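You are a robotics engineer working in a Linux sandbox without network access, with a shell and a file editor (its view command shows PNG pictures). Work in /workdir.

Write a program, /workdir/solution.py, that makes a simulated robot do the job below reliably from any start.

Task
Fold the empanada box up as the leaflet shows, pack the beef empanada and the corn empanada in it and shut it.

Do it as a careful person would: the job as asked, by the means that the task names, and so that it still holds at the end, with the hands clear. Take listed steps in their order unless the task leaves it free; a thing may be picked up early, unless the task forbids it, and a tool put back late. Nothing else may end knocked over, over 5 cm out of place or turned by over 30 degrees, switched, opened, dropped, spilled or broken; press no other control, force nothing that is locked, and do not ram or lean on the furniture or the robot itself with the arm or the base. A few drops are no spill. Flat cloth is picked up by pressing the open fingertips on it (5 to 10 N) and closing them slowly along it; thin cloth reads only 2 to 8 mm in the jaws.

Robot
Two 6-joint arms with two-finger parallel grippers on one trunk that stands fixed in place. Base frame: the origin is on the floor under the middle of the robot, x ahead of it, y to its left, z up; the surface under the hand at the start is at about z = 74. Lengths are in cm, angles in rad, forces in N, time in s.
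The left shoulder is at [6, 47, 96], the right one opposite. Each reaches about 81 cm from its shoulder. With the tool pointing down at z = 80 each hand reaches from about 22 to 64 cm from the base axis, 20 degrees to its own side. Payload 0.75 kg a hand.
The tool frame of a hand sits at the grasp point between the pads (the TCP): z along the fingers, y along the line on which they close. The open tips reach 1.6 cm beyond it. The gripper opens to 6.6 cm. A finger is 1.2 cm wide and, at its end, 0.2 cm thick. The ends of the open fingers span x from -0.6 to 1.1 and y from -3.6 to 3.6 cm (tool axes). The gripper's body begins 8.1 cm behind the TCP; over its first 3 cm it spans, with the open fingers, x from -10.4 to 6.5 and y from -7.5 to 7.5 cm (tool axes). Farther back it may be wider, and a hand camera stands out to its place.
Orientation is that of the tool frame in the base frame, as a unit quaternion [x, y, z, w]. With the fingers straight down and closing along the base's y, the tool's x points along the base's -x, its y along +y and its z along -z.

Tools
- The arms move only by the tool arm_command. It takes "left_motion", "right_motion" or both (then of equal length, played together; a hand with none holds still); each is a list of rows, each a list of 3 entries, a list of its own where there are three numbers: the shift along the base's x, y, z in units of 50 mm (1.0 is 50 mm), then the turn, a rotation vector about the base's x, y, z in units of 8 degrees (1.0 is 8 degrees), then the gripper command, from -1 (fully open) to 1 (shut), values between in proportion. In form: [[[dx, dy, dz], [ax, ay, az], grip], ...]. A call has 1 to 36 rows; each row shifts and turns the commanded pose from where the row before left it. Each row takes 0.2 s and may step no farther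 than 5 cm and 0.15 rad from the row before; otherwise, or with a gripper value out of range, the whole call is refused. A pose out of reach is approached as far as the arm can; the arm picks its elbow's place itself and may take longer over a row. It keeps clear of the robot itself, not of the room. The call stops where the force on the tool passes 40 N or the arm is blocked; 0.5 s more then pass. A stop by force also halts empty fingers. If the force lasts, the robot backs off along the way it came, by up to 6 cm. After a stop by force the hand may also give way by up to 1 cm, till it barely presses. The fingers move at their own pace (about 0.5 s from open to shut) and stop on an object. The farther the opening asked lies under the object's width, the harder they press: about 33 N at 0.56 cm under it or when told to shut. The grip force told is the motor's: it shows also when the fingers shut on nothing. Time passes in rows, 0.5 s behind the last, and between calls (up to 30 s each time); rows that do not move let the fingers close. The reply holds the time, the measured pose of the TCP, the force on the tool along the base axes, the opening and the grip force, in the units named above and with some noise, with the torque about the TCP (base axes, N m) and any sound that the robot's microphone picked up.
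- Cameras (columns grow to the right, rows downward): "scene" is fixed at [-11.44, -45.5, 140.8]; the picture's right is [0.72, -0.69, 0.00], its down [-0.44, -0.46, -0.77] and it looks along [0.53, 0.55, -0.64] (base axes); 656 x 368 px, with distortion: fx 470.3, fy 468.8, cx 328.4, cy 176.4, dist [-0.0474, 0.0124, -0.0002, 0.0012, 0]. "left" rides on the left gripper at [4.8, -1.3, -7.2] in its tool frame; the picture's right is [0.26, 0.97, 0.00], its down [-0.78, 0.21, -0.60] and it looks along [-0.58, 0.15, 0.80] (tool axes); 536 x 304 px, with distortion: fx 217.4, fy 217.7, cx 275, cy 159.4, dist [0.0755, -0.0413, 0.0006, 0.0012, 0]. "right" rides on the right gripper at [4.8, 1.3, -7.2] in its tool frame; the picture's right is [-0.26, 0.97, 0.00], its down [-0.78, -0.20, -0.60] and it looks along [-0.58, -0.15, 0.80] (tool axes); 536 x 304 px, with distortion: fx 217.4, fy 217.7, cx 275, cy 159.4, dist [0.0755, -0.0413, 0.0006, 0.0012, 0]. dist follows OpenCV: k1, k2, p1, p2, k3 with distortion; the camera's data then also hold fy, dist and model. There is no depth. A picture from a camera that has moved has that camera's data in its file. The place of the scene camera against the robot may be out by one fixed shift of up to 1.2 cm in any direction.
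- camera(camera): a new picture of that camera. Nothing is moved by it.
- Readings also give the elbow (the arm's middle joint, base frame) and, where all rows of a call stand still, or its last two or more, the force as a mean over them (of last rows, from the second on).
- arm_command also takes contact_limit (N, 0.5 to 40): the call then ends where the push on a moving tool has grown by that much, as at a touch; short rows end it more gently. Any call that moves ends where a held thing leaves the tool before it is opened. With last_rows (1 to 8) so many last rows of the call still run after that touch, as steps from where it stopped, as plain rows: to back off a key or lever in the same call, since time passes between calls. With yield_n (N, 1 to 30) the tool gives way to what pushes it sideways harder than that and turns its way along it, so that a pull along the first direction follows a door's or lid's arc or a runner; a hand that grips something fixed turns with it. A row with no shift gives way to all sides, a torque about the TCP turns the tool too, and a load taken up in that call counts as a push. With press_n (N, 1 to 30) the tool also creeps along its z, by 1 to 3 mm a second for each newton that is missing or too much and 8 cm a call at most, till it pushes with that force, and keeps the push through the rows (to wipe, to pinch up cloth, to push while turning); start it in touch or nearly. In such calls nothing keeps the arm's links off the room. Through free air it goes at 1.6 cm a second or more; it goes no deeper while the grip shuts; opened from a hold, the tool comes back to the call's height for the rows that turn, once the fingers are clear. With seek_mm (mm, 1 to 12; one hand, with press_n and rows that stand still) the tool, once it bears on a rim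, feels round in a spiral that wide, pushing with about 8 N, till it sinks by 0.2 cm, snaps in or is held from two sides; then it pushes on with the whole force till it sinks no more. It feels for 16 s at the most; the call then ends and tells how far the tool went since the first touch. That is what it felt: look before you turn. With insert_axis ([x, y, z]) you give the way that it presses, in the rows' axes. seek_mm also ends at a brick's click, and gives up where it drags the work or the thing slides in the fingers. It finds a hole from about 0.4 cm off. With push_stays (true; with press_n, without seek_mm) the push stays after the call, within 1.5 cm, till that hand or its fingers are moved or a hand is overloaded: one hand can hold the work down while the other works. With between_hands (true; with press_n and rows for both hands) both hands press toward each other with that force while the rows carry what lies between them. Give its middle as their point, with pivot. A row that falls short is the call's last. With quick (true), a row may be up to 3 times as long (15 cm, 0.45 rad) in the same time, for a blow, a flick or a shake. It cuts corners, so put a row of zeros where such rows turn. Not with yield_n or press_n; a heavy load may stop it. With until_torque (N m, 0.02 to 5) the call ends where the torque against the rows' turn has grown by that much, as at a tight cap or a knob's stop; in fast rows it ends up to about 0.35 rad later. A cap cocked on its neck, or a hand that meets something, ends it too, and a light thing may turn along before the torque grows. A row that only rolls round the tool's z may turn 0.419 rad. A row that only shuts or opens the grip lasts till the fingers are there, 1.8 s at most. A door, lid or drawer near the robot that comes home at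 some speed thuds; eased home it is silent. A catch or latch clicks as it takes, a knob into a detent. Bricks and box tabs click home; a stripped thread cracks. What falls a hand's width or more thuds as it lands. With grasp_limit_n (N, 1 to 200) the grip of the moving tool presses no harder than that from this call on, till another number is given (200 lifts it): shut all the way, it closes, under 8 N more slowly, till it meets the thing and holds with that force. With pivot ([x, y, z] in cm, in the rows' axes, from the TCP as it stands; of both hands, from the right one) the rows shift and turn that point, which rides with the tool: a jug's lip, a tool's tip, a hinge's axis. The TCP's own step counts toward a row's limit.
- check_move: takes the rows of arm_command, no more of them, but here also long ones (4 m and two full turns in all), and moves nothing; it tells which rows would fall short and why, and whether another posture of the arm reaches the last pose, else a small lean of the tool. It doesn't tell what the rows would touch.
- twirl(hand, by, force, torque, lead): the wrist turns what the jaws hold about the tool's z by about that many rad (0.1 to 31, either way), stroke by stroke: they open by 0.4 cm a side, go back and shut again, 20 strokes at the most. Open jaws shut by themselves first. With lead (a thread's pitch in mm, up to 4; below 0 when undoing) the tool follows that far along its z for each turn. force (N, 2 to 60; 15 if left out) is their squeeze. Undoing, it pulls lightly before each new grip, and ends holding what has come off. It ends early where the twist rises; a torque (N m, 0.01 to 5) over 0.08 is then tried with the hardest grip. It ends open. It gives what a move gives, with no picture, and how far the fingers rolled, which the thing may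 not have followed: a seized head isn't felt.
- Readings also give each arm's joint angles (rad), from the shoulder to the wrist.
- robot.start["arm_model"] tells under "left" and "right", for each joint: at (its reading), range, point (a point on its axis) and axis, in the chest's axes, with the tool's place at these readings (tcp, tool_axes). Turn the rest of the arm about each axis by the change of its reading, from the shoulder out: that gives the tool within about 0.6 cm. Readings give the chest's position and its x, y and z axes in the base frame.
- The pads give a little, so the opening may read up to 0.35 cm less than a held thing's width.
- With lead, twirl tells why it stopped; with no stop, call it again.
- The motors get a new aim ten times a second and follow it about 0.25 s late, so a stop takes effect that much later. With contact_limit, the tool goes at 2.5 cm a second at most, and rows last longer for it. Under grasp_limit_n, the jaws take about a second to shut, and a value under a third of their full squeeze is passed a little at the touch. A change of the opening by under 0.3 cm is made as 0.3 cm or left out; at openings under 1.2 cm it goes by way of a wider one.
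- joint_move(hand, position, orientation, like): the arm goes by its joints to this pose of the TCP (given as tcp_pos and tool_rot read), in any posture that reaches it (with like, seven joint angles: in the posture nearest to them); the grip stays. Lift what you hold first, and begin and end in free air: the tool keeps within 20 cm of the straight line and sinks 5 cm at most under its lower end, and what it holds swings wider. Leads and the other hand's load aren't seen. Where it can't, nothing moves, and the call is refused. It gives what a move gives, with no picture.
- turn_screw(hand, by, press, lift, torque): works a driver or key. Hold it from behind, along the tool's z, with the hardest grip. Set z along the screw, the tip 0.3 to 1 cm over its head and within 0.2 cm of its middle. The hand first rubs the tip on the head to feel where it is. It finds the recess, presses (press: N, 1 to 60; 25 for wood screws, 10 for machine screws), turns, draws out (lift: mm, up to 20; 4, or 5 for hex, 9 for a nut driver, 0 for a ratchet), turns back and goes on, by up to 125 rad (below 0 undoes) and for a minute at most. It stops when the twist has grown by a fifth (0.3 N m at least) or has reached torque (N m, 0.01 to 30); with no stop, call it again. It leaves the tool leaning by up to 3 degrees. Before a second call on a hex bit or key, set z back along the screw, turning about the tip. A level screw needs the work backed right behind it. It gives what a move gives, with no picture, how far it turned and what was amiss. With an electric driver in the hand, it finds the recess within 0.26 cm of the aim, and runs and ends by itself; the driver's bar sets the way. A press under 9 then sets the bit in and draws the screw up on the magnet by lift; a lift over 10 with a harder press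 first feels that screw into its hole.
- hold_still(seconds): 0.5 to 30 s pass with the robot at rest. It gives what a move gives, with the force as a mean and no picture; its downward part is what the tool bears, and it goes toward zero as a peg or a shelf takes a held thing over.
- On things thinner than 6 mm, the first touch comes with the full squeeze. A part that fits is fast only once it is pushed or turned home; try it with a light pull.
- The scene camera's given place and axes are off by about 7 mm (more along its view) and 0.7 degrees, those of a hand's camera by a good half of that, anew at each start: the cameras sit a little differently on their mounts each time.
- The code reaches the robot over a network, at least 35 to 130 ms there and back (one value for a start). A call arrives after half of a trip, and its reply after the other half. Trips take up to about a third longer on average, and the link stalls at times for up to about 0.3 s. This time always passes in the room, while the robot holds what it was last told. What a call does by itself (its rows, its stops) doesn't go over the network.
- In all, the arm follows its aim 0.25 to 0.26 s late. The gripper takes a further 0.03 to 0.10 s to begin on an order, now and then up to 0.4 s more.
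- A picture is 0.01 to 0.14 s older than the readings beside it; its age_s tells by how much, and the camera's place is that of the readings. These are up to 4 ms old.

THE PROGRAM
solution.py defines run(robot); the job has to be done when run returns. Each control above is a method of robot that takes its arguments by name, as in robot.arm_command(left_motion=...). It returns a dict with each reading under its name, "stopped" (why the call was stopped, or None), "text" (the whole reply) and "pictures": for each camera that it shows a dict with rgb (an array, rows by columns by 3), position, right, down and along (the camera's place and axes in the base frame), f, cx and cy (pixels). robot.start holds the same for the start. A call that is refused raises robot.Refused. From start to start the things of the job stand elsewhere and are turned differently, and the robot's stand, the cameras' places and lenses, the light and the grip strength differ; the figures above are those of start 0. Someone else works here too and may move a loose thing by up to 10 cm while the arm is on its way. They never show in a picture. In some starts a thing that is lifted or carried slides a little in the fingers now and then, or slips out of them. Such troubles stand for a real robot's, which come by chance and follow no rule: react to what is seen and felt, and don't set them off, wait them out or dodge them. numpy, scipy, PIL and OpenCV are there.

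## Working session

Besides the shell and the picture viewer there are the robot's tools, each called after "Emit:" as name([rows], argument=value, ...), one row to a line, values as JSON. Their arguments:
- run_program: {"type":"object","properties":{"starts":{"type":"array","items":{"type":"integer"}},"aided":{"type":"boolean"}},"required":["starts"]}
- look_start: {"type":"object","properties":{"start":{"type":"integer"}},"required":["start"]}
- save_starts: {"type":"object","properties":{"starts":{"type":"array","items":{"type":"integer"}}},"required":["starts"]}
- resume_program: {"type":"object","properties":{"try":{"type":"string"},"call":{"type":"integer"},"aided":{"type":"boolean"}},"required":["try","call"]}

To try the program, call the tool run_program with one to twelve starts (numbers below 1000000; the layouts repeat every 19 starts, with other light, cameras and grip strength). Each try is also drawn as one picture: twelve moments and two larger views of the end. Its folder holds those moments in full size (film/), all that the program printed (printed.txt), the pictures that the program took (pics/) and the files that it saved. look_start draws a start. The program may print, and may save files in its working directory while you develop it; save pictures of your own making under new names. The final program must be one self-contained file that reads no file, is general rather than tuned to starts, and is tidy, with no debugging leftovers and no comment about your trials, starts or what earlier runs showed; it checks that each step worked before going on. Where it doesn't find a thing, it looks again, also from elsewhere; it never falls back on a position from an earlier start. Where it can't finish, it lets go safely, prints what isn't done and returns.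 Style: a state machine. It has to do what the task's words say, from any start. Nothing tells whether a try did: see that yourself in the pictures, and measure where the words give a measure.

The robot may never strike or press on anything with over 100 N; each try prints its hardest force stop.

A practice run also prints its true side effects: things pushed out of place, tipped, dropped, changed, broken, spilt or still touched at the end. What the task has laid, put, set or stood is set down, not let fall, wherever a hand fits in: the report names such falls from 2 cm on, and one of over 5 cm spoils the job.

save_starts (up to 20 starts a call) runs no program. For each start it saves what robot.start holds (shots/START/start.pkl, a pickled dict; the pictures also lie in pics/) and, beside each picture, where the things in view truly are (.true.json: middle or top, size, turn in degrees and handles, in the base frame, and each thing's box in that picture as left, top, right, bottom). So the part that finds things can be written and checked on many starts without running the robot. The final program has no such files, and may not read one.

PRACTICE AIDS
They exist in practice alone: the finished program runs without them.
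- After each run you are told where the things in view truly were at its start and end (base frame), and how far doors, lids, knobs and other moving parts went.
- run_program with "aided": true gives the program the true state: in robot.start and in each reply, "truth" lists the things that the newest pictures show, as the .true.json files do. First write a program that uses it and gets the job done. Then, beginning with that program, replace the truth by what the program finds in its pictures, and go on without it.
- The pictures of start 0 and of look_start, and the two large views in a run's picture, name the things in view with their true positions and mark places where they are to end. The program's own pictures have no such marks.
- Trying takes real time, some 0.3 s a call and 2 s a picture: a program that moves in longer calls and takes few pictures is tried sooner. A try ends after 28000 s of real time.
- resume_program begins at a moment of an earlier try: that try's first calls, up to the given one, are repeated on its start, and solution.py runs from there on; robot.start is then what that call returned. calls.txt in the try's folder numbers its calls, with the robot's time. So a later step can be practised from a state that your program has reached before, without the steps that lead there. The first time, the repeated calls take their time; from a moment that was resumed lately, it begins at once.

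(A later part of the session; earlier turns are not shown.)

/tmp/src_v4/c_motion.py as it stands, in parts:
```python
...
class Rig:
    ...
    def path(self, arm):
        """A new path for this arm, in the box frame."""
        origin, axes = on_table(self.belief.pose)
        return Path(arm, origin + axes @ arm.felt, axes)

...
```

Emit:
run_program(starts=[46,54,59,61,62,63,74,77,91], aided=false)

```text
start 46: the program ran to its end; ended at 1649 s after 536 calls; force stops 0; side effects: none; picture: runs/091_start46/film.png
truly, at the start (base frame, cm): empanada box middle [32.3, 15.6, 74.1], turned 173.0 degrees; beef empanada middle [40.8, -30.0, 76.1], turned -97.0 degrees; empanada box inside top [32.3, 15.5, 74.3], turned 173.0 degrees; corn empanada middle [31.1, -27.6, 76.1], turned -112.0 degrees; serving board middle [35.9, -28.8, 74.4], turned -104.0 degrees; empanada box lid flap middle [28.7, -12.4, 74.1], turned to 0.0 degrees (shut 90.0, open 0.0); empanada box back wall middle [31.1, 5.8, 74.1], turned to -0.0 degrees (shut 90.0, open 0.0); empanada box right back ear middle [20.8, 7.2, 74.1], turned to 0.0 degrees (shut 90.0, open 0.0); empanada box lid middle [29.9, -3.5, 74.1], turned to 0.0 degrees (shut 90.0, open 0.0); empanada box left lid wing middle [39.2, -5.0, 74.1], turned to 0.0 degrees (shut 90.0, open 0.0); empanada box right lid wing middle [20.5, -2.6, 74.1], turned to 0.0 degrees (shut 90.0, open 0.0); empanada box left back ear middle [41.4, 4.6, 74.1], turned to 0.0 degrees (shut 90.0, open 0.0); empanada box right side middle [22.0, 17.0, 74.1], turned to 0.0 degrees (shut 90.0, open 0.0); empanada box left side middle [42.7, 14.3, 74.1], turned to 0.0 degrees (shut 90.0, open 0.0); empanada box front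 wall middle [33.6, 25.5, 74.1], turned to -0.0 degrees (shut 90.0, open 0.0); empanada box right front ear middle [23.3, 27.1, 74.1], turned to -0.0 degrees (shut 90.0, open 0.0)
truly, at the end (base frame, cm): serving board middle [35.9, -28.8, 74.4], turned -104.0 degrees; empanada box back wall middle [34.3, 17.4, 76.4], turned to 87.7 degrees (shut 90.0, open 0.0); empanada box lid middle [34.7, 10.4, 78.5], turned to 93.3 degrees (shut 90.0, open 0.0); empanada box left lid wing middle [27.2, 9.7, 76.8], turned to 95.7 degrees (shut 90.0, open 0.0); empanada box left side middle [26.6, 9.2, 76.4], turned to 89.3 degrees (shut 90.0, open 0.0); empanada box right side middle [42.9, 10.2, 76.4], turned to 89.3 degrees (shut 90.0, open 0.0)
truly, parts that move: empanada box lid flap turns from 90 (shut) to 0 (open) degrees: 0 at the start, -4.1 to 122.9 on the way, 86.4 at the end; empanada box back wall turns from 90 (shut) to 0 (open) degrees: -0 at the start, -3 to 90.5 on the way, 87.7 at the end; empanada box right back ear turns from 90 (shut) to 0 (open) degrees: 0 at the start, -9.1 to 150.9 on the way, 89.9 at the end; empanada box lid turns from 90 (shut) to 0 (open) degrees: 0 at the start, -0.1 to 101.2 on the way, 93.3 at the end; empanada box left lid wing turns from 90 (shut) to 0 (open) degrees: 0 at the start, 0 to 172 on the way, 95.7 at the end; empanada box right lid wing turns from 90 (shut) to 0 (open) degrees: 0 at the start, 0 to 172 on the way, 95.9 at the end; empanada box left back ear turns from 90 (shut) to 0 (open) degrees: 0 at the start, -2 to 149.9 on the way, 89.9 at the end; empanada box right side turns from 90 (shut) to 0 (open) degrees: 0 at the start, 0 to 139.7 on the way, 89.3 at the end
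front: the box is not where it was
pack: the empanada is not in the fingers
The box is folded, packed and shut.

start 54: the program ran to its end; ended at 1689 s after 553 calls; force stops 0; side effects: none; picture: runs/091_start54/film.png
truly, at the start (base frame, cm): empanada box middle [30.7, 17.9, 74.1], turned 1.0 degrees; beef empanada middle [30.8, -34.4, 76.1], turned 169.0 degrees; empanada box inside top [30.7, 18.0, 74.3], turned 1.0 degrees; corn empanada middle [33.8, -24.9, 76.1], turned 154.0 degrees; serving board middle [32.3, -29.6, 74.4], turned 162.0 degrees; empanada box wall top middle [30.8, 5.3, 74.1], turned to -0.0 degrees (shut 90.0, open 0.0); empanada box front wall middle [30.8, 7.9, 74.1], turned to -0.0 degrees (shut 90.0, open 0.0); empanada box inner wall middle [30.8, 2.8, 74.1], turned to 0.0 degrees (shut 90.0, open 0.0); empanada box left front ear middle [20.4, 7.6, 74.1], turned to -0.0 degrees (shut 90.0, open 0.0); empanada box right front ear middle [41.2, 7.8, 74.1], turned to -0.0 degrees (shut 90.0, open 0.0); empanada box left side middle [20.3, 17.7, 74.1], turned to 0.0 degrees (shut 90.0, open 0.0); empanada box right side middle [41.1, 18.0, 74.1], turned to 0.0 degrees (shut 90.0, open 0.0); empanada box back wall middle [30.6, 27.8, 74.1], turned to -0.0 degrees (shut 90.0, open 0.0); empanada box left back ear middle [20.2, 27.6, 74.1], turned to 0.0 degrees (shut 90.0, open 0.0); empanada box right back ear middle [41.0, 27.8, 74.1], turned to 0.0 degrees (shut 90.0, open 0.0); empanada box lid middle [30.5, 37.2, 74.1], turned to 0.0 degrees (shut 90.0, open 0.0)
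truly, at the end (base frame, cm): serving board middle [32.3, -29.6, 74.4], turned 162.0 degrees; empanada box left back ear middle [30.3, 15.8, 76.4], turned to 90.7 degrees (shut 90.0, open 0.0); empanada box back wall middle [35.9, 16.2, 76.4], turned to 87.9 degrees (shut 90.0, open 0.0); empanada box lid middle [35.8, 9.1, 78.5], turned to 93.6 degrees (shut 90.0, open 0.0); empanada box left lid wing middle [28.3, 8.9, 76.8], turned to 95.7 degrees (shut 90.0, open 0.0); empanada box left side middle [27.7, 8.5, 76.4], turned to 89.4 degrees (shut 90.0, open 0.0); empanada box right side middle [44.0, 8.4, 76.4], turned to 89.4 degrees (shut 90.0, open 0.0)
truly, parts that move: empanada box wall top turns from 90 (shut) to 0 (open) degrees: -0 at the start, -2.4 to 106.2 on the way, 80.6 at the end; empanada box front wall turns from 90 (shut) to 0 (open) degrees: -0 at the start, -1 to 91.1 on the way, 89.4 at the end; empanada box inner wall turns from 90 (shut) to 0 (open) degrees: 0 at the start, 0 to 109.1 on the way, 98.4 at the end; empanada box left front ear turns from 90 (shut) to 0 (open) degrees: -0 at the start, -1.5 to 122 on the way, 89.6 at the end; empanada box right front ear turns from 90 (shut) to 0 (open) degrees: -0 at the start, -2.7 to 122.5 on the way, 89.6 at the end; empanada box left side turns from 90 (shut) to 0 (open) degrees: 0 at the start, 0 to 136.1 on the way, 89.4 at the end; empanada box right side turns from 90 (shut) to 0 (open) degrees: 0 at the start, 0 to 135.7 on the way, 89.4 at the end; empanada box back wall turns from 90 (shut) to 0 (open) degrees: -0 at the start, -2.5 to 90.7 on the way, 87.9 at the end
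pack: the empanada is not in the fingers
The box is folded, packed and shut.

start 59: the program ran to its end; ended at 1558 s after 488 calls; force stops 0; side effects: none; picture: runs/091_start59/film.png
truly, at the start (base frame, cm): empanada box middle [31.7, 5.4, 74.1], turned 29.0 degrees; beef empanada middle [35.9, -26.0, 76.1], turned 108.0 degrees; empanada box inside top [31.6, 5.5, 74.3], turned 29.0 degrees; corn empanada middle [45.7, -24.1, 76.1], turned 93.0 degrees; serving board middle [40.8, -25.1, 74.4], turned 101.0 degrees; empanada box inner wall middle [39.0, -7.9, 74.1], turned to 0.0 degrees (shut 90.0, open 0.0); empanada box left front ear middle [27.5, -8.6, 74.1], turned to -0.0 degrees (shut 90.0, open 0.0); empanada box wall top middle [37.8, -5.6, 74.1], turned to -0.0 degrees (shut 90.0, open 0.0); empanada box front wall middle [36.5, -3.3, 74.1], turned to -0.0 degrees (shut 90.0, open 0.0); empanada box left side middle [22.6, 0.3, 74.1], turned to 0.0 degrees (shut 90.0, open 0.0); empanada box back wall middle [26.9, 14.1, 74.1], turned to -0.0 degrees (shut 90.0, open 0.0); empanada box left back ear middle [17.9, 9.0, 74.1], turned to 0.0 degrees (shut 90.0, open 0.0); empanada box right side middle [40.9, 10.4, 74.1], turned to 0.0 degrees (shut 90.0, open 0.0); empanada box right back ear middle [36.1, 19.0, 74.1], turned to 0.0 degrees (shut 90.0, open 0.0); empanada box right front ear middle [45.7, 1.4, 74.1], turned to -0.0 degrees (shut 90.0, open 0.0); empanada box lid middle [22.4, 22.3, 74.1], turned to -0.0 degrees (shut 90.0, open 0.0)
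truly, at the end (base frame, cm): serving board middle [40.8, -25.0, 74.4], turned 101.0 degrees; empanada box back wall middle [33.5, 18.4, 76.4], turned to 88.4 degrees (shut 90.0, open 0.0); empanada box lid middle [34.0, 11.3, 78.3], turned to 94.2 degrees (shut 90.0, open 0.0); empanada box left lid wing middle [26.5, 10.5, 76.6], turned to 95.7 degrees (shut 90.0, open 0.0); empanada box left side middle [25.9, 10.1, 76.4], turned to 89.5 degrees (shut 90.0, open 0.0); empanada box right side middle [42.2, 11.3, 76.4], turned to 89.6 degrees (shut 90.0, open 0.0); empanada box wall top middle [34.6, 3.3, 78.7], turned to 80.9 degrees (shut 90.0, open 0.0)
truly, parts that move: empanada box inner wall turns from 90 (shut) to 0 (open) degrees: 0 at the start, 0 to 107.9 on the way, 98.1 at the end; empanada box left front ear turns from 90 (shut) to 0 (open) degrees: -0 at the start, -6.5 to 122.5 on the way, 89.6 at the end; empanada box wall top turns from 90 (shut) to 0 (open) degrees: -0 at the start, -0.6 to 110.9 on the way, 80.9 at the end; empanada box front wall turns from 90 (shut) to 0 (open) degrees: -0 at the start, -0 to 90.5 on the way, 89.4 at the end; empanada box left side turns from 90 (shut) to 0 (open) degrees: 0 at the start, 0 to 137.3 on the way, 89.5 at the end; empanada box back wall turns from 90 (shut) to 0 (open) degrees: -0 at the start, -3.2 to 90.5 on the way, 88.4 at the end; empanada box left back ear turns from 90 (shut) to 0 (open) degrees: 0 at the start, -5.9 to 150.1 on the way, 89.4 at the end; empanada box right side turns from 90 (shut) to 0 (open) degrees: 0 at the start, 0 to 139.9 on the way, 89.6 at the end
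The box is folded, packed and shut.

start 61: the program ran to its end; ended at 1753 s after 555 calls; force stops 0; side effects: none; picture: runs/091_start61/film.png
truly, at the start (base frame, cm): empanada box middle [29.1, 23.6, 74.1], turned 155.0 degrees; beef empanada middle [44.6, -14.3, 76.1], turned -31.0 degrees; empanada box inside top [29.0, 23.5, 74.3], turned 155.0 degrees; corn empanada middle [38.4, -22.1, 76.1], turned -46.0 degrees; serving board middle [41.5, -18.2, 74.4], turned -38.0 degrees; empanada box left lid wing middle [29.4, 1.9, 74.1], turned to 0.0 degrees (shut 90.0, open 0.0); empanada box lid flap middle [17.2, -2.0, 74.1], turned to 0.0 degrees (shut 90.0, open 0.0); empanada box left back ear middle [34.4, 10.3, 74.1], turned to 0.0 degrees (shut 90.0, open 0.0); empanada box lid middle [21.0, 6.1, 74.1], turned to 0.0 degrees (shut 90.0, open 0.0); empanada box back wall middle [24.9, 14.6, 74.1], turned to -0.0 degrees (shut 90.0, open 0.0); empanada box left side middle [38.5, 19.3, 74.1], turned to 0.0 degrees (shut 90.0, open 0.0); empanada box left front ear middle [42.8, 28.5, 74.1], turned to -0.0 degrees (shut 90.0, open 0.0); empanada box right back ear middle [15.5, 19.0, 74.1], turned to 0.0 degrees (shut 90.0, open 0.0); empanada box front wall middle [33.2, 32.6, 74.1], turned to -0.0 degrees (shut 90.0, open 0.0); empanada box right side middle [19.6, 28.0, 74.1], turned to 0.0 degrees (shut 90.0, open 0.0); empanada box wall top middle [34.3, 35.0, 74.1], turned to -0.0 degrees (shut 90.0, open 0.0)
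truly, at the end (base frame, cm): empanada box left back ear middle [30.1, 16.0, 76.4], turned to 89.4 degrees (shut 90.0, open 0.0); serving board middle [41.5, -18.2, 74.4], turned -38.0 degrees; empanada box back wall middle [35.7, 16.2, 76.4], turned to 88.3 degrees (shut 90.0, open 0.0); empanada box left lid wing middle [28.0, 9.1, 76.6], turned to 96.2 degrees (shut 90.0, open 0.0); empanada box lid middle [35.5, 9.1, 78.3], turned to 94.3 degrees (shut 90.0, open 0.0); empanada box left side middle [27.3, 8.7, 76.4], turned to 89.6 degrees (shut 90.0, open 0.0); empanada box right side middle [43.6, 8.2, 76.4], turned to 89.6 degrees (shut 90.0, open 0.0); empanada box wall top middle [35.3, 1.1, 78.7], turned to 80.7 degrees (shut 90.0, open 0.0)
truly, parts that move: empanada box left lid wing turns from 90 (shut) to 0 (open) degrees: 0 at the start, 0 to 172 on the way, 96.2 at the end; empanada box lid flap turns from 90 (shut) to 0 (open) degrees: 0 at the start, 0 to 115.2 on the way, 85.5 at the end; empanada box left back ear turns from 90 (shut) to 0 (open) degrees: 0 at the start, -5.3 to 150.3 on the way, 89.4 at the end; empanada box lid turns from 90 (shut) to 0 (open) degrees: 0 at the start, -0.2 to 97.1 on the way, 94.3 at the end; empanada box back wall turns from 90 (shut) to 0 (open) degrees: -0 at the start, -2.1 to 90.6 on the way, 88.3 at the end; empanada box left side turns from 90 (shut) to 0 (open) degrees: 0 at the start, 0 to 138 on the way, 89.6 at the end; empanada box left front ear turns from 90 (shut) to 0 (open) degrees: -0 at the start, -4.9 to 121.1 on the way, 89.6 at the end; empanada box right back ear turns from 90 (shut) to 0 (open) degrees: 0 at the start, -17.7 to 149.6 on the way, 90.9 at the end
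front: the box is not where it was
wings: the box is not where it was
wings: the box is not where it was
The box is folded, packed and shut.

start 62: the program ran to its end; ended at 1650 s after 530 calls; force stops 0; side effects: none; picture: runs/091_start62/film.png
truly, at the start (base frame, cm): empanada box middle [40.1, 23.6, 74.1], turned -24.0 degrees; beef empanada middle [48.5, -14.2, 76.1], turned 26.0 degrees; empanada box inside top [40.2, 23.8, 74.3], turned -24.0 degrees; corn empanada middle [51.8, -23.6, 76.1], turned 11.0 degrees; empanada box front wall middle [36.1, 14.5, 74.1], turned to -0.0 degrees (shut 90.0, open 0.0); empanada box wall top middle [35.1, 12.2, 74.1], turned to -0.0 degrees (shut 90.0, open 0.0); empanada box inner wall middle [34.1, 9.8, 74.1], turned to 0.0 degrees (shut 90.0, open 0.0); empanada box left side middle [30.6, 27.8, 74.1], turned to 0.0 degrees (shut 90.0, open 0.0); empanada box left front ear middle [26.5, 18.5, 74.1], turned to -0.0 degrees (shut 90.0, open 0.0); empanada box right side middle [49.7, 19.4, 74.1], turned to 0.0 degrees (shut 90.0, open 0.0); empanada box right front ear middle [45.5, 10.1, 74.1], turned to -0.0 degrees (shut 90.0, open 0.0); empanada box back wall middle [44.2, 32.7, 74.1], turned to -0.0 degrees (shut 90.0, open 0.0); empanada box left back ear middle [34.6, 36.8, 74.1], turned to 0.0 degrees (shut 90.0, open 0.0); empanada box right back ear middle [53.6, 28.4, 74.1], turned to 0.0 degrees (shut 90.0, open 0.0); empanada box lid middle [48.0, 41.3, 74.1], turned to 0.0 degrees (shut 90.0, open 0.0); empanada box left lid wing middle [39.5, 45.3, 74.1], turned to 0.0 degrees (shut 90.0, open 0.0)
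truly, at the end (base frame, cm): empanada box back wall middle [35.2, 16.6, 76.4], turned to 89.2 degrees (shut 90.0, open 0.0); empanada box lid middle [35.3, 9.5, 78.4], turned to 92.7 degrees (shut 90.0, open 0.0); empanada box left lid wing middle [27.8, 9.1, 76.7], turned to 97.2 degrees (shut 90.0, open 0.0); serving board middle [50.2, -18.9, 74.4], turned 19.0 degrees; empanada box left side middle [27.1, 8.8, 76.4], turned to 89.4 degrees (shut 90.0, open 0.0); empanada box right side middle [43.5, 9.0, 76.4], turned to 89.5 degrees (shut 90.0, open 0.0)
truly, parts that move: empanada box front wall turns from 90 (shut) to 0 (open) degrees: -0 at the start, -1 to 93.4 on the way, 89.4 at the end; empanada box wall top turns from 90 (shut) to 0 (open) degrees: -0 at the start, -0.8 to 108.5 on the way, 80.4 at the end; empanada box inner wall turns from 90 (shut) to 0 (open) degrees: 0 at the start, 0 to 107.5 on the way, 98.5 at the end; empanada box left side turns from 90 (shut) to 0 (open) degrees: 0 at the start, 0 to 134.9 on the way, 89.4 at the end; empanada box left front ear turns from 90 (shut) to 0 (open) degrees: -0 at the start, -1.3 to 122.7 on the way, 89.6 at the end; empanada box right side turns from 90 (shut) to 0 (open) degrees: 0 at the start, 0 to 136.9 on the way, 89.5 at the end; empanada box right front ear turns from 90 (shut) to 0 (open) degrees: -0 at the start, -2.9 to 121.8 on the way, 89.6 at the end; empanada box back wall turns from 90 (shut) to 0 (open) degrees: -0 at the start, -1.9 to 90.5 on the way, 89.2 at the end
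The box is folded, packed and shut.

start 63: the program ran to its end; ended at 1752 s after 560 calls; force stops 0; side effects: none; picture: runs/091_start63/film.png
truly, at the start (base frame, cm): empanada box middle [29.7, 29.9, 74.1], turned -161.0 degrees; beef empanada middle [25.7, -6.2, 76.1], turned 36.0 degrees; empanada box inside top [29.7, 29.8, 74.3], turned -161.0 degrees; corn empanada middle [30.5, -14.9, 76.1], turned 21.0 degrees; empanada box lid flap middle [38.8, 3.2, 74.1], turned to 0.0 degrees (shut 90.0, open 0.0); serving board middle [28.1, -10.5, 74.4], turned 29.0 degrees; empanada box right lid wing middle [27.1, 8.3, 74.1], turned to 0.0 degrees (shut 90.0, open 0.0); empanada box lid middle [35.9, 11.6, 74.1], turned to 0.0 degrees (shut 90.0, open 0.0); empanada box left lid wing middle [44.9, 14.4, 74.1], turned to 0.0 degrees (shut 90.0, open 0.0); empanada box left side middle [39.5, 33.3, 74.1], turned to 0.0 degrees (shut 90.0, open 0.0); empanada box left back ear middle [42.7, 23.9, 74.1], turned to 0.0 degrees (shut 90.0, open 0.0); empanada box back wall middle [32.9, 20.5, 74.1], turned to -0.0 degrees (shut 90.0, open 0.0); empanada box right back ear middle [23.0, 17.2, 74.1], turned to 0.0 degrees (shut 90.0, open 0.0); empanada box left front ear middle [36.2, 42.9, 74.1], turned to -0.0 degrees (shut 90.0, open 0.0); empanada box front wall middle [26.5, 39.3, 74.1], turned to -0.0 degrees (shut 90.0, open 0.0); empanada box right side middle [19.8, 26.6, 74.1], turned to 0.0 degrees (shut 90.0, open 0.0)
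truly, at the end (base frame, cm): empanada box middle [38.6, 6.5, 74.1], turned -155.0 degrees; beef empanada middle [25.7, -6.2, 76.1], turned 36.0 degrees; empanada box inside top [38.7, 6.3, 74.3], turned -155.0 degrees; corn empanada middle [30.5, -14.9, 76.1], turned 21.0 degrees; empanada box wall top middle [35.5, 13.2, 78.7], turned to 80.2 degrees (shut 90.0, open 0.0); empanada box right lid wing middle [35.9, -5.7, 84.8], turned to 96.0 degrees (shut 90.0, open 0.0); serving board middle [28.1, -10.5, 74.4], turned 29.0 degrees; empanada box front wall middle [35.4, 13.5, 76.4], turned to 89.4 degrees (shut 90.0, open 0.0); empanada box inner wall middle [35.7, 12.8, 76.5], turned to 98.8 degrees (shut 90.0, open 0.0); empanada box lid flap middle [43.4, -3.9, 93.1], turned to 33.3 degrees (shut 90.0, open 0.0); empanada box lid middle [43.5, -4.1, 84.4], turned to 41.2 degrees (shut 90.0, open 0.0); empanada box right back ear middle [36.5, -2.5, 76.5], turned to 90.0 degrees (shut 90.0, open 0.0); empanada box left side middle [46.0, 9.9, 76.4], turned to 89.8 degrees (shut 90.0, open 0.0)
truly, parts that move: empanada box lid flap turns from 90 (shut) to 0 (open) degrees: 0 at the start, 0 to 97.8 on the way, 33.3 at the end; empanada box right lid wing turns from 90 (shut) to 0 (open) degrees: 0 at the start, 0 to 172 on the way, 96 at the end; empanada box lid turns from 90 (shut) to 0 (open) degrees: 0 at the start, 0 to 96 on the way, 41.2 at the end; empanada box left lid wing turns from 90 (shut) to 0 (open) degrees: 0 at the start, 0 to 172 on the way, 95.5 at the end; empanada box left side turns from 90 (shut) to 0 (open) degrees: 0 at the start, -0.1 to 139.3 on the way, 89.8 at the end; empanada box left back ear turns from 90 (shut) to 0 (open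) degrees: 0 at the start, -7.7 to 149.9 on the way, 89.7 at the end; empanada box back wall turns from 90 (shut) to 0 (open) degrees: -0 at the start, -1.9 to 90.5 on the way, 43.4 at the end; empanada box right back ear turns from 90 (shut) to 0 (open) degrees: 0 at the start, -1.5 to 150.7 on the way, 90 at the end
pack: out of the left arm's reach
pack: out of the left arm's reach
pack: out of the left arm's reach
pack: out of the left arm's reach
pack: out of the left arm's reach
pack: out of the left arm's reach
pack: out of the left arm's reach
pack: out of the left arm's reach
Not done: pack the empanadas, shut the box

start 74: the program ran to its end; ended at 1759 s after 617 calls; force stops 0; side effects: beef empanada was dropped, not set down; beef empanada was let fall 6 cm into its place; picture: runs/091_start74/film.png
truly, at the start (base frame, cm): empanada box middle [41.2, 36.6, 74.1], turned 28.0 degrees; beef empanada middle [46.2, -10.8, 76.1], turned 83.0 degrees; empanada box inside top [41.1, 36.8, 74.3], turned 28.0 degrees; corn empanada middle [55.9, -13.1, 76.1], turned 68.0 degrees; empanada box front wall middle [45.9, 27.9, 74.1], turned to -0.0 degrees (shut 90.0, open 0.0); empanada box right side middle [50.3, 41.5, 74.1], turned to 0.0 degrees (shut 90.0, open 0.0); empanada box wall top middle [47.1, 25.6, 74.1], turned to -0.0 degrees (shut 90.0, open 0.0); empanada box left side middle [32.0, 31.7, 74.1], turned to 0.0 degrees (shut 90.0, open 0.0); empanada box back wall middle [36.5, 45.3, 74.1], turned to -0.0 degrees (shut 90.0, open 0.0); empanada box right front ear middle [55.1, 32.6, 74.1], turned to -0.0 degrees (shut 90.0, open 0.0); empanada box inner wall middle [48.3, 23.3, 74.1], turned to 0.0 degrees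 (shut 90.0, open 0.0); empanada box left front ear middle [36.8, 22.7, 74.1], turned to -0.0 degrees (shut 90.0, open 0.0); empanada box right back ear middle [45.6, 50.2, 74.1], turned to 0.0 degrees (shut 90.0, open 0.0); empanada box left back ear middle [27.3, 40.4, 74.1], turned to 0.0 degrees (shut 90.0, open 0.0); empanada box lid middle [32.0, 53.6, 74.1], turned to -0.0 degrees (shut 90.0, open 0.0); empanada box right lid wing middle [40.1, 58.3, 74.1], turned to 0.0 degrees (shut 90.0, open 0.0)
truly, at the end (base frame, cm): empanada box middle [35.5, 9.4, 74.1], turned -2.0 degrees; beef empanada middle [36.5, 6.5, 75.6], turned -4.0 degrees; empanada box inside top [35.5, 9.5, 74.3], turned -2.0 degrees; corn empanada middle [32.0, 11.1, 76.4], turned 83.0 degrees; empanada box lid flap middle [36.0, 21.0, 93.0], turned to 33.3 degrees (shut 90.0, open 0.0); empanada box left lid wing middle [28.4, 19.7, 84.8], turned to 96.3 degrees (shut 90.0, open 0.0); empanada box lid middle [36.0, 21.1, 84.3], turned to 41.1 degrees (shut 90.0, open 0.0); empanada box right lid wing middle [43.4, 19.1, 84.8], turned to 96.4 degrees (shut 90.0, open 0.0); empanada box left back ear middle [30.2, 16.9, 76.4], turned to 89.1 degrees (shut 90.0, open 0.0); empanada box back wall middle [35.9, 18.7, 75.7], turned to 42.7 degrees (shut 90.0, open 0.0); empanada box right back ear middle [41.5, 16.5, 76.5], turned to 89.4 degrees (shut 90.0, open 0.0); empanada box left side middle [27.3, 9.7, 76.4], turned to 89.4 degrees (shut 90.0, open 0.0); empanada box right side middle [43.7, 9.0, 76.4], turned to 88.7 degrees (shut 90.0, open 0.0); serving board middle [51.0, -11.9, 74.4], turned 76.0 degrees
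truly, parts that move: empanada box front wall turns from 90 (shut) to 0 (open) degrees: -0 at the start, -0.2 to 94.2 on the way, 89.4 at the end; empanada box right side turns from 90 (shut) to 0 (open) degrees: 0 at the start, -0.1 to 133.9 on the way, 88.7 at the end; empanada box wall top turns from 90 (shut) to 0 (open) degrees: -0 at the start, -2 to 107.1 on the way, 80.3 at the end; empanada box left side turns from 90 (shut) to 0 (open) degrees: 0 at the start, 0 to 137.2 on the way, 89.4 at the end; empanada box back wall turns from 90 (shut) to 0 (open) degrees: -0 at the start, -2.6 to 90.5 on the way, 42.7 at the end; empanada box right front ear turns from 90 (shut) to 0 (open) degrees: -0 at the start, -0.9 to 123.2 on the way, 89.6 at the end; empanada box inner wall turns from 90 (shut) to 0 (open) degrees: 0 at the start, 0 to 107.3 on the way, 98.6 at the end; empanada box left front ear turns from 90 (shut) to 0 (open) degrees: -0 at the start, -6.5 to 122 on the way, 89.6 at the end
pack: the empanada is not in the fingers
pack: stopped in row 9 (right hand): the held thing left the tool; the commanded pose is now the measured one
pack: no empanada was found
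pack: no empanada was found
pack: no empanada was found
pack: no empanada was found
pack: no empanada was found
pack: no empanada was found
Not done: pack the empanadas, shut the box

start 77: the program ran to its end; ended at 1799 s after 562 calls; force stops 0; side effects: none; picture: runs/091_start77/film.png
truly, at the start (base frame, cm): empanada box middle [42.9, 31.8, 74.1], turned 161.0 degrees; beef empanada middle [50.0, -16.2, 76.1], turned -113.0 degrees; empanada box inside top [42.8, 31.6, 74.3], turned 161.0 degrees; corn empanada middle [41.4, -11.1, 76.1], turned -128.0 degrees; empanada box lid flap middle [33.7, 5.0, 74.1], turned to 0.0 degrees (shut 90.0, open 0.0); empanada box front wall middle [46.1, 41.2, 74.1], turned to -0.0 degrees (shut 90.0, open 0.0); empanada box lid middle [36.6, 13.5, 74.1], turned to 0.0 degrees (shut 90.0, open 0.0); empanada box wall top middle [46.9, 43.6, 74.1], turned to -0.0 degrees (shut 90.0, open 0.0); empanada box right lid wing middle [27.6, 16.2, 74.1], turned to 0.0 degrees (shut 90.0, open 0.0); empanada box inner wall middle [47.7, 46.0, 74.1], turned to 0.0 degrees (shut 90.0, open 0.0); empanada box right front ear middle [36.3, 44.8, 74.1], turned to -0.0 degrees (shut 90.0, open 0.0); empanada box right side middle [33.0, 35.1, 74.1], turned to 0.0 degrees (shut 90.0, open 0.0); empanada box left lid wing middle [45.4, 10.2, 74.1], turned to 0.0 degrees (shut 90.0, open 0.0); empanada box left front ear middle [56.0, 38.1, 74.1], turned to -0.0 degrees (shut 90.0, open 0.0); empanada box left side middle [52.7, 28.4, 74.1], turned to 0.0 degrees (shut 90.0, open 0.0); serving board middle [45.7, -13.6, 74.4], turned -120.0 degrees
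truly, at the end (base frame, cm): empanada box middle [33.5, 9.3, 74.1], turned -4.0 degrees; empanada box left back ear middle [28.3, 17.0, 76.4], turned to 89.4 degrees (shut 90.0, open 0.0); empanada box back wall middle [34.0, 17.0, 76.4], turned to 88.1 degrees (shut 90.0, open 0.0); empanada box lid middle [33.5, 10.0, 78.3], turned to 94.5 degrees (shut 90.0, open 0.0); empanada box left lid wing middle [26.0, 10.3, 76.6], turned to 96.4 degrees (shut 90.0, open 0.0); empanada box left side middle [25.3, 9.9, 76.4], turned to 89.5 degrees (shut 90.0, open 0.0); serving board middle [45.8, -13.6, 74.4], turned -120.0 degrees; empanada box right side middle [41.6, 8.8, 76.4], turned to 89.6 degrees (shut 90.0, open 0.0)
truly, parts that move: empanada box lid flap turns from 90 (shut) to 0 (open) degrees: 0 at the start, -12.7 to 115.9 on the way, 85.3 at the end; empanada box front wall turns from 90 (shut) to 0 (open) degrees: -0 at the start, -0 to 93.5 on the way, 89.4 at the end; empanada box lid turns from 90 (shut) to 0 (open) degrees: 0 at the start, -1 to 101.5 on the way, 94.5 at the end; empanada box wall top turns from 90 (shut) to 0 (open) degrees: -0 at the start, -8.1 to 103 on the way, 80.4 at the end; empanada box right lid wing turns from 90 (shut) to 0 (open) degrees: 0 at the start, 0 to 172 on the way, 96.4 at the end; empanada box inner wall turns from 90 (shut) to 0 (open) degrees: 0 at the start, 0 to 108.6 on the way, 98.6 at the end; empanada box right front ear turns from 90 (shut) to 0 (open) degrees: -0 at the start, -1 to 121.5 on the way, 89.6 at the end; empanada box right side turns from 90 (shut) to 0 (open) degrees: 0 at the start, -0.1 to 133.2 on the way, 89.6 at the end
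wings: the wing+ is not in the fingers
The box is folded, packed and shut.

start 91: the program ran to its end; ended at 1711 s after 558 calls; force stops 0; side effects: none; picture: runs/091_start91/film.png
truly, at the start (base frame, cm): empanada box middle [38.0, 11.0, 74.1], turned -9.0 degrees; beef empanada middle [51.8, -19.4, 76.1], turned -90.0 degrees; empanada box inside top [38.0, 11.1, 74.3], turned -9.0 degrees; corn empanada middle [41.9, -18.2, 76.1], turned -105.0 degrees; empanada box left side middle [27.7, 12.7, 74.1], turned to 0.0 degrees (shut 90.0, open 0.0); empanada box front wall middle [36.4, 1.2, 74.1], turned to -0.0 degrees (shut 90.0, open 0.0); empanada box wall top middle [36.0, -1.4, 74.1], turned to -0.0 degrees (shut 90.0, open 0.0); empanada box left front ear middle [26.1, 2.6, 74.1], turned to -0.0 degrees (shut 90.0, open 0.0); empanada box inner wall middle [35.5, -3.9, 74.1], turned to 0.0 degrees (shut 90.0, open 0.0); empanada box back wall middle [39.6, 20.8, 74.1], turned to -0.0 degrees (shut 90.0, open 0.0); empanada box right side middle [48.3, 9.3, 74.1], turned to 0.0 degrees (shut 90.0, open 0.0); empanada box left back ear middle [29.3, 22.4, 74.1], turned to 0.0 degrees (shut 90.0, open 0.0); empanada box right front ear middle [46.6, -0.8, 74.1], turned to -0.0 degrees (shut 90.0, open 0.0); empanada box right back ear middle [49.8, 19.0, 74.1], turned to 0.0 degrees (shut 90.0, open 0.0); empanada box lid middle [41.1, 30.0, 74.1], turned to 0.0 degrees (shut 90.0, open 0.0); empanada box left lid wing middle [31.9, 31.9, 74.1], turned to 0.0 degrees (shut 90.0, open 0.0)
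truly, at the end (base frame, cm): empanada box middle [36.4, 8.4, 74.1], turned -5.0 degrees; empanada box back wall middle [37.1, 16.1, 76.4], turned to 88.7 degrees (shut 90.0, open 0.0); serving board middle [46.9, -18.8, 74.4], turned -97.0 degrees; empanada box left lid wing middle [29.0, 9.5, 76.7], turned to 95.8 degrees (shut 90.0, open 0.0); empanada box left side middle [28.3, 9.2, 76.4], turned to 89.4 degrees (shut 90.0, open 0.0); empanada box lid middle [36.5, 9.0, 78.4], turned to 93.3 degrees (shut 90.0, open 0.0)
truly, parts that move: empanada box left side turns from 90 (shut) to 0 (open) degrees: 0 at the start, 0 to 138.6 on the way, 89.4 at the end; empanada box front wall turns from 90 (shut) to 0 (open) degrees: -0 at the start, -0 to 92.2 on the way, 89.4 at the end; empanada box wall top turns from 90 (shut) to 0 (open) degrees: -0 at the start, -0 to 115.6 on the way, 80.6 at the end; empanada box left front ear turns from 90 (shut) to 0 (open) degrees: -0 at the start, -5.9 to 121.7 on the way, 89.6 at the end; empanada box inner wall turns from 90 (shut) to 0 (open) degrees: 0 at the start, -1.5 to 108 on the way, 98.4 at the end; empanada box back wall turns from 90 (shut) to 0 (open) degrees: -0 at the start, -3.2 to 90.5 on the way, 88.7 at the end; empanada box right side turns from 90 (shut) to 0 (open) degrees: 0 at the start, 0 to 136.3 on the way, 89.4 at the end; empanada box left back ear turns from 90 (shut) to 0 (open) degrees: 0 at the start, -6.6 to 150.4 on the way, 89.5 at the end
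sides: the edge did not come up
The box is folded, packed and shut.
```

```bash
cd /workdir
cat > /tmp/seq.py <<'E'
import sys,glob,os,cv2,numpy as np
rows=[]
for run in sys.argv[1:]:
    d='/workdir/runs/'+run; L=[l.split() for l in open(d+'/calls.txt') if l[0].isdigit()]
    pics=sorted(glob.glob(d+'/pics/*.png')); cams=[i for i,l in enumerate(L) if l[3]=='camera']; pics=pics[-len(cams):]
    name={i:os.path.basename(p)[:-4] for i,p in zip(cams,pics)}
    out=[];  n=int(os.environ.get('N',100))
    for i in range(len(L)-n,len(L)):
        dt=float(L[i][1])-float(L[i-1][1]); out.append(f'[{name[i]}]' if i in name else f"{'' if L[i][3]=='arm_command' else L[i][3][0]}{dt:.1f}")
    print(run,L[-n][0],' '.join(out))
E
python3 /tmp/seq.py 091_start46 091_start54 088_start40 079_start44; N=175 python3 /tmp/seq.py 091_start74;  N=70 python3 /tmp/seq.py 091_start63; sed -n 140,175p src/h_move.py; sed -n 100,330p src/c_motion.py
```

```text
091_start46 437 4.4 4.5 4.1 7.9 2.4 1.4 5.4 5.0 [485_left] [486_scene] 11.0 j0.9 1.2 [490_left] 10.1 2.9 [493_right] 5.2 [495_right] 1.9 [497_right] 1.8 1.8 1.4 1.1 4.2 1.6 7.5 [505_right] [506_scene] 3.6 1.4 2.7 2.4 [511_right] 3.5 [513_right] 2.0 [515_right] 1.7 [517_right] 1.7 1.9 1.4 1.0 4.3 1.8 2.8 2.9 4.4 j0.9 1.1 5.3 j0.8 1.0 [532_left] [533_scene] 5.2 4.9 [536_right] 3.9 [538_right] 8.0 1.6 [541_right] 1.7 [543_right] 1.7 1.8 1.5 1.0 4.3 1.6 6.3 [551_right] 3.8 1.7 2.6 2.1 [556_right] 3.1 [558_scene] 2.4 3.2 [561_scene] 7.6 1.9 3.4 1.5 3.0 1.4 h20.7 2.2 3.7 1.4 5.2 5.5 [574_left] [575_scene] 8.6
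091_start54 454 7.9 2.6 [500_scene] 4.4 4.4 4.2 7.8 2.4 1.5 5.2 3.2 [509_left] [510_scene] 6.2 2.5 [513_right] 5.4 [515_right] 1.9 [517_right] 1.7 1.8 1.4 1.0 4.0 1.7 3.5 2.6 4.0 j0.8 1.0 5.2 j0.7 1.0 [532_left] [533_scene] 5.1 4.8 [536_right] 4.3 [538_right] 7.9 1.2 [541_right] 1.8 [543_right] 1.6 1.8 1.0 4.0 1.6 6.0 [550_right] [551_scene] 3.4 1.5 2.6 2.4 [556_right] 3.9 [558_right] 4.9 [560_right] 1.6 [562_right] 1.6 1.8 1.0 4.0 1.5 8.0 1.2 [570_right] 4.0 1.6 2.6 1.6 [575_right] 3.5 j0.8 1.0 [579_scene] 2.3 3.6 [582_scene] 7.5 1.8 3.4 1.4 3.0 1.5 h20.5 2.2 3.8 1.4 5.1 5.2 [595_left] [596_scene] 8.5
088_start40 488 1.1 4.4 2.5 3.0 3.7 j1.0 1.1 5.3 j0.9 1.2 [537_left] [538_scene] 5.3 4.9 [541_right] 3.3 [543_right] 7.8 [545_right] 2.0 [547_right] 1.8 2.0 1.5 1.2 4.3 1.8 5.5 [555_right] [556_scene] 5.5 3.5 1.8 2.7 2.8 3.8 5.7 [564_left] [565_scene] 5.4 5.0 [568_right] 3.2 [570_right] 7.6 [572_right] 2.0 1.8 1.9 1.2 4.5 1.8 5.5 [580_right] [581_scene] 3.5 1.8 2.7 2.6 j0.9 1.2 [588_right] 2.4 [590_right] 6.7 [592_right] 1.8 [594_right] 1.8 2.0 1.2 4.2 1.7 5.4 [601_right] 3.8 1.7 2.6 1.9 [606_right] 3.4 [608_scene] 2.5 3.5 [611_scene] 7.9 2.0 3.5 1.6 3.1 1.6 h20.7 2.4 3.9 1.6 5.4 5.4 [624_left] [625_scene] 9.1
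079_start44 573 [615_right] 2.7 [617_right] 5.9 j0.8 1.0 5.4 [622_left] 2.9 3.5 3.3 3.9 [627_left] [628_scene] 5.0 5.0 [631_right] 1.9 [633_right] 1.6 1.8 1.4 1.0 3.2 1.7 3.4 2.6 4.8 j0.8 1.0 5.0 j0.8 1.0 [648_left] [649_scene] 5.0 5.6 [652_right] 4.1 [654_right] 7.3 [656_right] 1.8 [658_right] 1.7 1.7 1.4 1.0 2.6 1.8 7.9 1.8 [667_right] 3.3 2.6 2.6 1.9 [672_right] 5.3 [674_scene] 2.3 3.5 [677_scene] 7.7 1.8 3.4 1.4 3.0 1.4 h20.5 2.2 3.6 1.4 5.5 3.8 [690_left] [691_scene] 9.5 [693_left] 9.6 4.8 [696_scene] 2.3 3.4 [699_scene] 7.5 1.8 3.5 1.6 3.0 1.4 h20.6 2.2 3.8 1.4 5.3 5.0 [712_left] [713_scene] 8.4
091_start74 443 4.1 3.4 1.4 7.3 [490_left] [491_scene] 8.1 4.2 [494_right] 5.7 4.8 [497_left] 2.9 7.9 1.2 2.8 3.8 [503_left] [504_scene] 4.9 4.2 [507_right] 1.9 [509_right] 1.6 1.8 1.0 4.2 1.6 3.7 2.6 5.0 j0.8 1.0 5.1 j0.8 1.0 [523_left] [524_scene] 4.9 5.1 j0.8 1.0 [529_right] 2.1 [531_right] 6.4 [533_right] 1.8 [535_right] 1.7 1.8 1.0 4.4 1.6 4.6 [542_right] [543_scene] 2.8 3.0 5.4 j0.8 1.0 5.1 j0.8 1.1 [552_left] [553_scene] 4.0 5.0 [556_right] 2.1 [558_right] 3.7 [560_right] 1.7 [562_right] 2.9 [564_right] 2.4 [566_right] 2.4 4.9 5.0 [570_left] [571_scene] 5.0 5.0 [574_right] 2.1 [576_right] 3.5 [578_right] 1.7 [580_right] 2.9 [582_right] 2.3 [584_right] 2.5 4.9 5.1 [588_left] [589_scene] 3.9 5.1 [592_right] 2.0 [594_right] 3.5 [596_right] 1.7 [598_right] 2.9 [600_right] 2.3 [602_right] 2.7 4.8 4.1 [606_left] [607_scene] 5.0 5.0 [610_right] 2.2 [612_right] 3.5 [614_right] 1.7 [616_right] 2.9 [618_right] 2.2 [620_right] 2.6 4.9 4.0 [624_left] [625_scene] 3.9 5.0 [628_right] 2.1 [630_right] 3.5 [632_right] 1.7 [634_right] 2.9 [636_right] 2.3 j0.8 1.0 [640_right] 2.5 4.8 4.1 [644_left] [645_scene] 4.0 5.0 [648_right] 2.1 [650_right] 3.5 [652_right] 1.7 [654_right] 2.9 [656_right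] 2.4 [658_right] 2.4 4.9
091_start63 491 [531_scene] 4.9 4.8 [534_right] 2.8 [536_right] 5.9 5.2 [539_left] 2.9 2.6 4.9 5.1 [544_left] [545_scene] 5.0 4.7 j0.8 1.0 [550_right] 3.0 [552_right] 5.8 5.2 [555_left] 2.9 3.2 4.9 5.1 [560_left] [561_scene] 5.0 4.7 [564_right] 2.8 [566_right] 5.9 5.2 [569_left] 2.9 2.5 5.0 5.1 [574_left] [575_scene] 5.0 4.7 [578_right] 2.8 [580_right] 5.8 5.2 [583_left] 2.9 2.7 5.0 5.1 [588_left] [589_scene] 4.9 4.8 [592_right] 2.8 [594_right] 5.9 5.2 [597_left] 2.9 2.8 4.9
    route = route + np.linspace(1, 0, len(route))[:, None] * (rig.belief.pose - route[0])
    for _ in range(2):
        route[1:-1] = (route[:-2] + 2 * route[1:-1] + route[2:]) / 4
    path = Path(arm)
    for before, pose in zip(route, route[1:]):
        origin, axes = on_table(pose)
        push = handle.pressed * DRAG_FORCE * (0.22 * unit((pose - before) * [1, 1, 0]) - UP)
        path.to(origin + axes @ handle.point, axes @ handle.R, push=push, step=1.4)
    path.to(push=-0.7 * handle.pressed * DRAG_FORCE * UP, rows=3)
    try:
        rig.play(path, holding=not handle.pressed)
    finally:
        rig.belief.expect_box(*handle.box_pose(arm), 1.0, 0.05)
    path = rig.path(arm) if handle.pressed else rig.path(arm).to(gap=3.0, rows=3)
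    rig.play(path.by(high * UP, push=ZERO, rows=3).to(gap=OPEN))
        self.key = p, R, gap, push, pivot
        q = self.belief.joints(self.hand, p, R)
        moved = q - self.aim_q
        self.friction = np.clip(self.friction + moved / 0.001, -1, 1)
        self.rest = self.rest * np.exp(-np.abs(moved) / 0.02)
        sag, band = self.lag(q)
        p, R, points, axes = linkage(self.hand, q)
        torques = np.cross(axes, p + R @ pivot - points) @ push / 100
        p, R = linkage(self.hand, q + sag + band * self.friction + self.rest + torques / JOINT_STIFFNESS)[:2]
        shift, rotation = p - self.commanded[0], rotvec(R @ self.commanded[1].T)
        self.commanded, self.aim_q, self.gap, self.push, self.pivot = (p, R), q, gap, push, pivot
        return shift, rotation, 1 - 2 * gap / OPEN


class Rig:
    """The robot's two arms and three cameras."""

    def __init__(self, robot):
        self.robot, self.belief, self.room, self.wary = robot, Belief(), Room(), True
        self.clicks, self.squeeze, self.dead_ends = 0, FULL_SQUEEZE, []
        self.setbacks = defaultdict(list)  # for each kind of step and part, the stances in which it went wrong
        self.arms = {hand: Arm(hand, self.belief) for hand in SIGN}
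        self.left, self.right = self.arms['left'], self.arms['right']
        self.read(robot.start)
        for arm in self.arms.values():
            arm.settle((arm.read_p, arm.read_R))

    def read(self, reply):
        self.reply = reply
        self.clicks += sum(line.count('click') for line in reply['text'].splitlines() if 'heard' in line)
        for arm in self.arms.values():
            arm.read(reply)

    def view(self, camera, picture=None):
        view = View(picture or self.robot.camera(camera=camera)['pictures'][camera])
        view.camera = camera
        if camera in self.arms:
            arm = self.arms[camera]
            view.joints, view.mount = arm.q, (arm.read_R.T @ view.R, (view.t - arm.read_p) @ arm.read_R)
            if arm.opening > OPEN - 0.1 and not arm.mounted:
                arm.mounted = self.belief.calibrate_mount(view)
        (R, eye), shape = self.belief.camera(view), view.light.shape
        rays = view.rays(np.indices(shape)[::-1].reshape(2, -1).T, R)
        view.hands = self.hands_in(view)
        view.blank_out(view.hands | behind_plate(eye, rays).reshape(shape))
        if self.room.table is not None:
            view.backdrop = self.room.bare_table(eye, rays).reshape(shape).astype(np.float32)
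        return view

    def hands_in(self, view):
        """The pixels of a view that show the robot's hands."""
        R, t = self.belief.camera(view)
        mask = np.zeros(view.light.shape, np.uint8)
        for arm in self.arms.values():
            p, axes = arm.pose()
            if arm.hand == view.camera:
                for side in (1, -1):
                    corners = (FINGER_HULL + arm.opening / 2 * EY) * [1, side, 1]
                    pixels = view.project(p + corners @ axes.T, R, t)[0]
                    cv2.fillConvexPoly(mask, cv2.convexHull(pixels.round().astype(np.int32)), 1)
            else:
                pixels, depth = view.project(hand_balls(p, axes, arm.opening), R, t)
                for pixel, distance, radius in zip(pixels, depth, RADII):
                    if distance > 2 * radius:
                        size = int(view.focal[0] * radius / distance)
                        cv2.circle(mask, pixel.round().astype(int).tolist(), size, 1, -1)
        return mask > 0

    def path(self, arm):
        """A new path for this arm, in the box frame."""
        origin, axes = on_table(self.belief.pose)
        return Path(arm, origin + axes @ arm.felt, axes)

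    def on_box(self, point):
        origin, axes = on_table(self.belief.pose)
        return (point - origin) @ axes

    def play(self, *paths, holding=False):
        """Play paths together; raises Trouble where one is out of reach or is cut short.

        Card that leaves the fingers ends the paths only if a hand was meant to be `holding` it.
        """
        length = max(len(path.keys) for path in paths)
        keys = {path.arm: path.keys + path.keys[-1:] * (length - len(path.keys)) for path in paths}
        for arm, own in keys.items():
            q = self.belief.joints(arm.hand, *(vec([key[k] for key in own]) for k in (0, 1)), sag=False)
            if joint_margin(q, JOINT_SPARE).min() < 0:
                raise NoWay(f'out of the {arm.hand} arm\'s reach')
        for _ in range(6):
            pressing = {arm: arm.key for arm in self.arms.values() if arm not in keys and arm.push.any()}
            done = self.send(keys)
            if done is None:
                return
            for arm in self.arms.values() if self.reply['stopped'] else keys:
                arm.settle(linkage(arm.hand, arm.q + arm.lag(arm.q)[0])[:2])
                arm.unsure = True
            if holding or 'left the tool' not in (self.reply['stopped'] or ''):
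                break
            keys, length = {arm: own[done:] for arm, own in keys.items()}, length - done
            keys.update({arm: [key] * length for arm, key in pressing.items()})
        raise Trouble(self.reply['stopped'] or 'a move fell short')

    def send(self, keys):
        """Command the arms through these keys; None if all went well, else how many were done."""
        rows, numbers = {arm.hand + '_motion': [] for arm in keys}, []
        for number, moment in enumerate(zip(*keys.values())):
            steps = [arm.row(*key) for arm, key in zip(keys, moment)]
            parts = 1 + int(max(max(norm(shift) / 4.8, norm(rotation) / 0.143) for shift, rotation, _ in steps))
            numbers += [number] * parts
            for motion, (shift, rotation, grip) in zip(rows.values(), steps):
                motion += [[(shift / 5 / parts).tolist(), (deg(rotation) / 8 / parts).tolist(), float(grip)]] * parts
        for first in range(0, len(numbers), 36):
            motions = {name: motion[first:first + 36] for name, motion in rows.items()}
            self.read(self.robot.arm_command(**motions, grasp_limit_n=self.squeeze))
            if self.reply['stopped'] or 'out of reach' in self.reply['text']:
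                row = re.search(r'row (\d+)', self.reply['stopped'] or '')
                return numbers[min(first + (int(row[1]) - 1 if row else 35), len(numbers) - 1)]
        return None

    def miss(self, arm):
        """How far an arm's pivot is from where it is meant to be, in the box frame."""
        p, R = arm.aim()
        return (arm.point(arm.pivot) - p - R @ arm.pivot) @ turn_z(self.belief.pose[2])

    def feel_on(self, arm, way, slack, steps=3):
        """Let a pushing tool go on along `way` till something holds it up, and shift its paths by as much."""
        before = arm.felt
        for _ in range(steps):
            more = min(self.miss(arm) @ way - slack, 0.5)
            if more < 0.07:
                return
            arm.felt = arm.felt + more * way
            self.play(self.path(arm).by(more * way, rows=2).to(rows=2))
        if self.miss(arm) @ way - slack > 0.07:
            arm.felt = before

    def wait(self, seconds):
        self.read(self.robot.hold_still(seconds=seconds))

    def jump(self, arm, q):
        """A move by the joints through free air, which also fixes the commanded pose."""
        p, R = linkage(arm.hand, q)[:2]
        self.read(self.robot.joint_move(hand=arm.hand, position=p.tolist(), like=np.insert(q, 2, 0).tolist(),
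                                        orientation=Rotation.from_matrix(R).as_quat().tolist()))
        arm.settle((p, R))
        arm.unsure = False

    def clearance(self, points):
        """Distance of points from the table, the things on it and the standing parts of the box."""
        gaps = np.minimum(self.room.clearance(points), points[..., 2] - TABLE)
        if self.belief.has_box:
            gaps = np.minimum(gaps, cKDTree(standing_points(self.belief.angles)).query(self.on_box(points))[0])
        return gaps

    def leeway(self, arm, joints, gap):
        """The least gap between a hand at these joint angles and the things round it or the other arm."""
        other = self.arms[OTHER[arm.hand]]
        balls = vec([hand_balls(*self.belief.tool(arm.hand, q), gap) for q in joints])
        gaps = self.clearance(balls)
        balls = np.concatenate([balls, [forearm_balls(arm.hand, q) for q in joints]], 1)
        others = np.concatenate([hand_balls(*other.pose(), other.gap), forearm_balls(other.hand, other.q)])
        radii = np.concatenate([RADII, [3.3] * 4])
        return min((gaps - RADII).min(), apart(balls, radii, others[None], radii).min())

    def travel(self, arm, p, R, gap=OPEN, pivot=TIP):
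        """Through free air to a tool pose in the base frame, by the lowest way that keeps clear."""
        (p0, R0), best, arm.felt = arm.aim(), None, ZERO
        for rise, drop in ((0, 0), (3, 3), (0, 8), (8, 0), (8, 8), (14, 14), (20, 20)):
            level = max(p0[2] + rise, p[2] + drop)
            stops = vec([arm.aim_q, self.belief.joints(arm.hand, vec(*p0[:2], level if rise else p0[2]), R0),
                         self.belief.joints(arm.hand, vec(*p[:2], level if drop else p[2]), R),
                         self.belief.joints(arm.hand, p, R)])
            if joint_margin(stops[1:], JOINT_SPARE).min() < 0:
                continue
            joints = np.concatenate([np.linspace(a, b, 2 + int(np.abs((b - a) * [18, 18, 14, 9, 9, 8]).max()))[1:]
                                     for a, b in zip(stops, stops[1:]) if np.abs(b - a).max() > 0.02]
                                    + [stops[-1:]])
            leeway = min(self.leeway(arm, joints, max(gap, arm.gap)), 2.5)
            if best is None or leeway > best[0] + 0.3:
                best = leeway, joints
            if leeway >= 2.2:
                break
        if best is None or best[0] < min(0, self.leeway(arm, [arm.aim_q], max(gap, arm.gap)) - 0.3):
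            raise NoWay(f'no free way for the {arm.hand} hand')
        path = Path(arm)
        for q in best[1]:
            there, axes = self.belief.tool(arm.hand, q)
            path.put(there + axes @ pivot, axes, pivot, gap, ZERO)
        self.play(path)
        if arm.unsure or np.abs((arm.q - arm.aim_q) * [1.5, 1.5, 1.2, 1, 1, 1]).max() > 0.022:
            self.jump(arm, arm.aim_q)
            self.play(Path(arm).to(p + R @ pivot, R, rows=2))

    def approach(self, arm, point, R, pivot, gap):
        """Travel till `pivot` is at a point of the box frame, if need be by way of the parking place."""
        origin, axes = on_table(self.belief.pose)
        goal = origin + axes @ (point - R @ pivot), axes @ R, gap, pivot
        try:
            self.travel(arm, *goal)
        except NoWay:
            park(self, arm)
            self.travel(arm, *goal)
```

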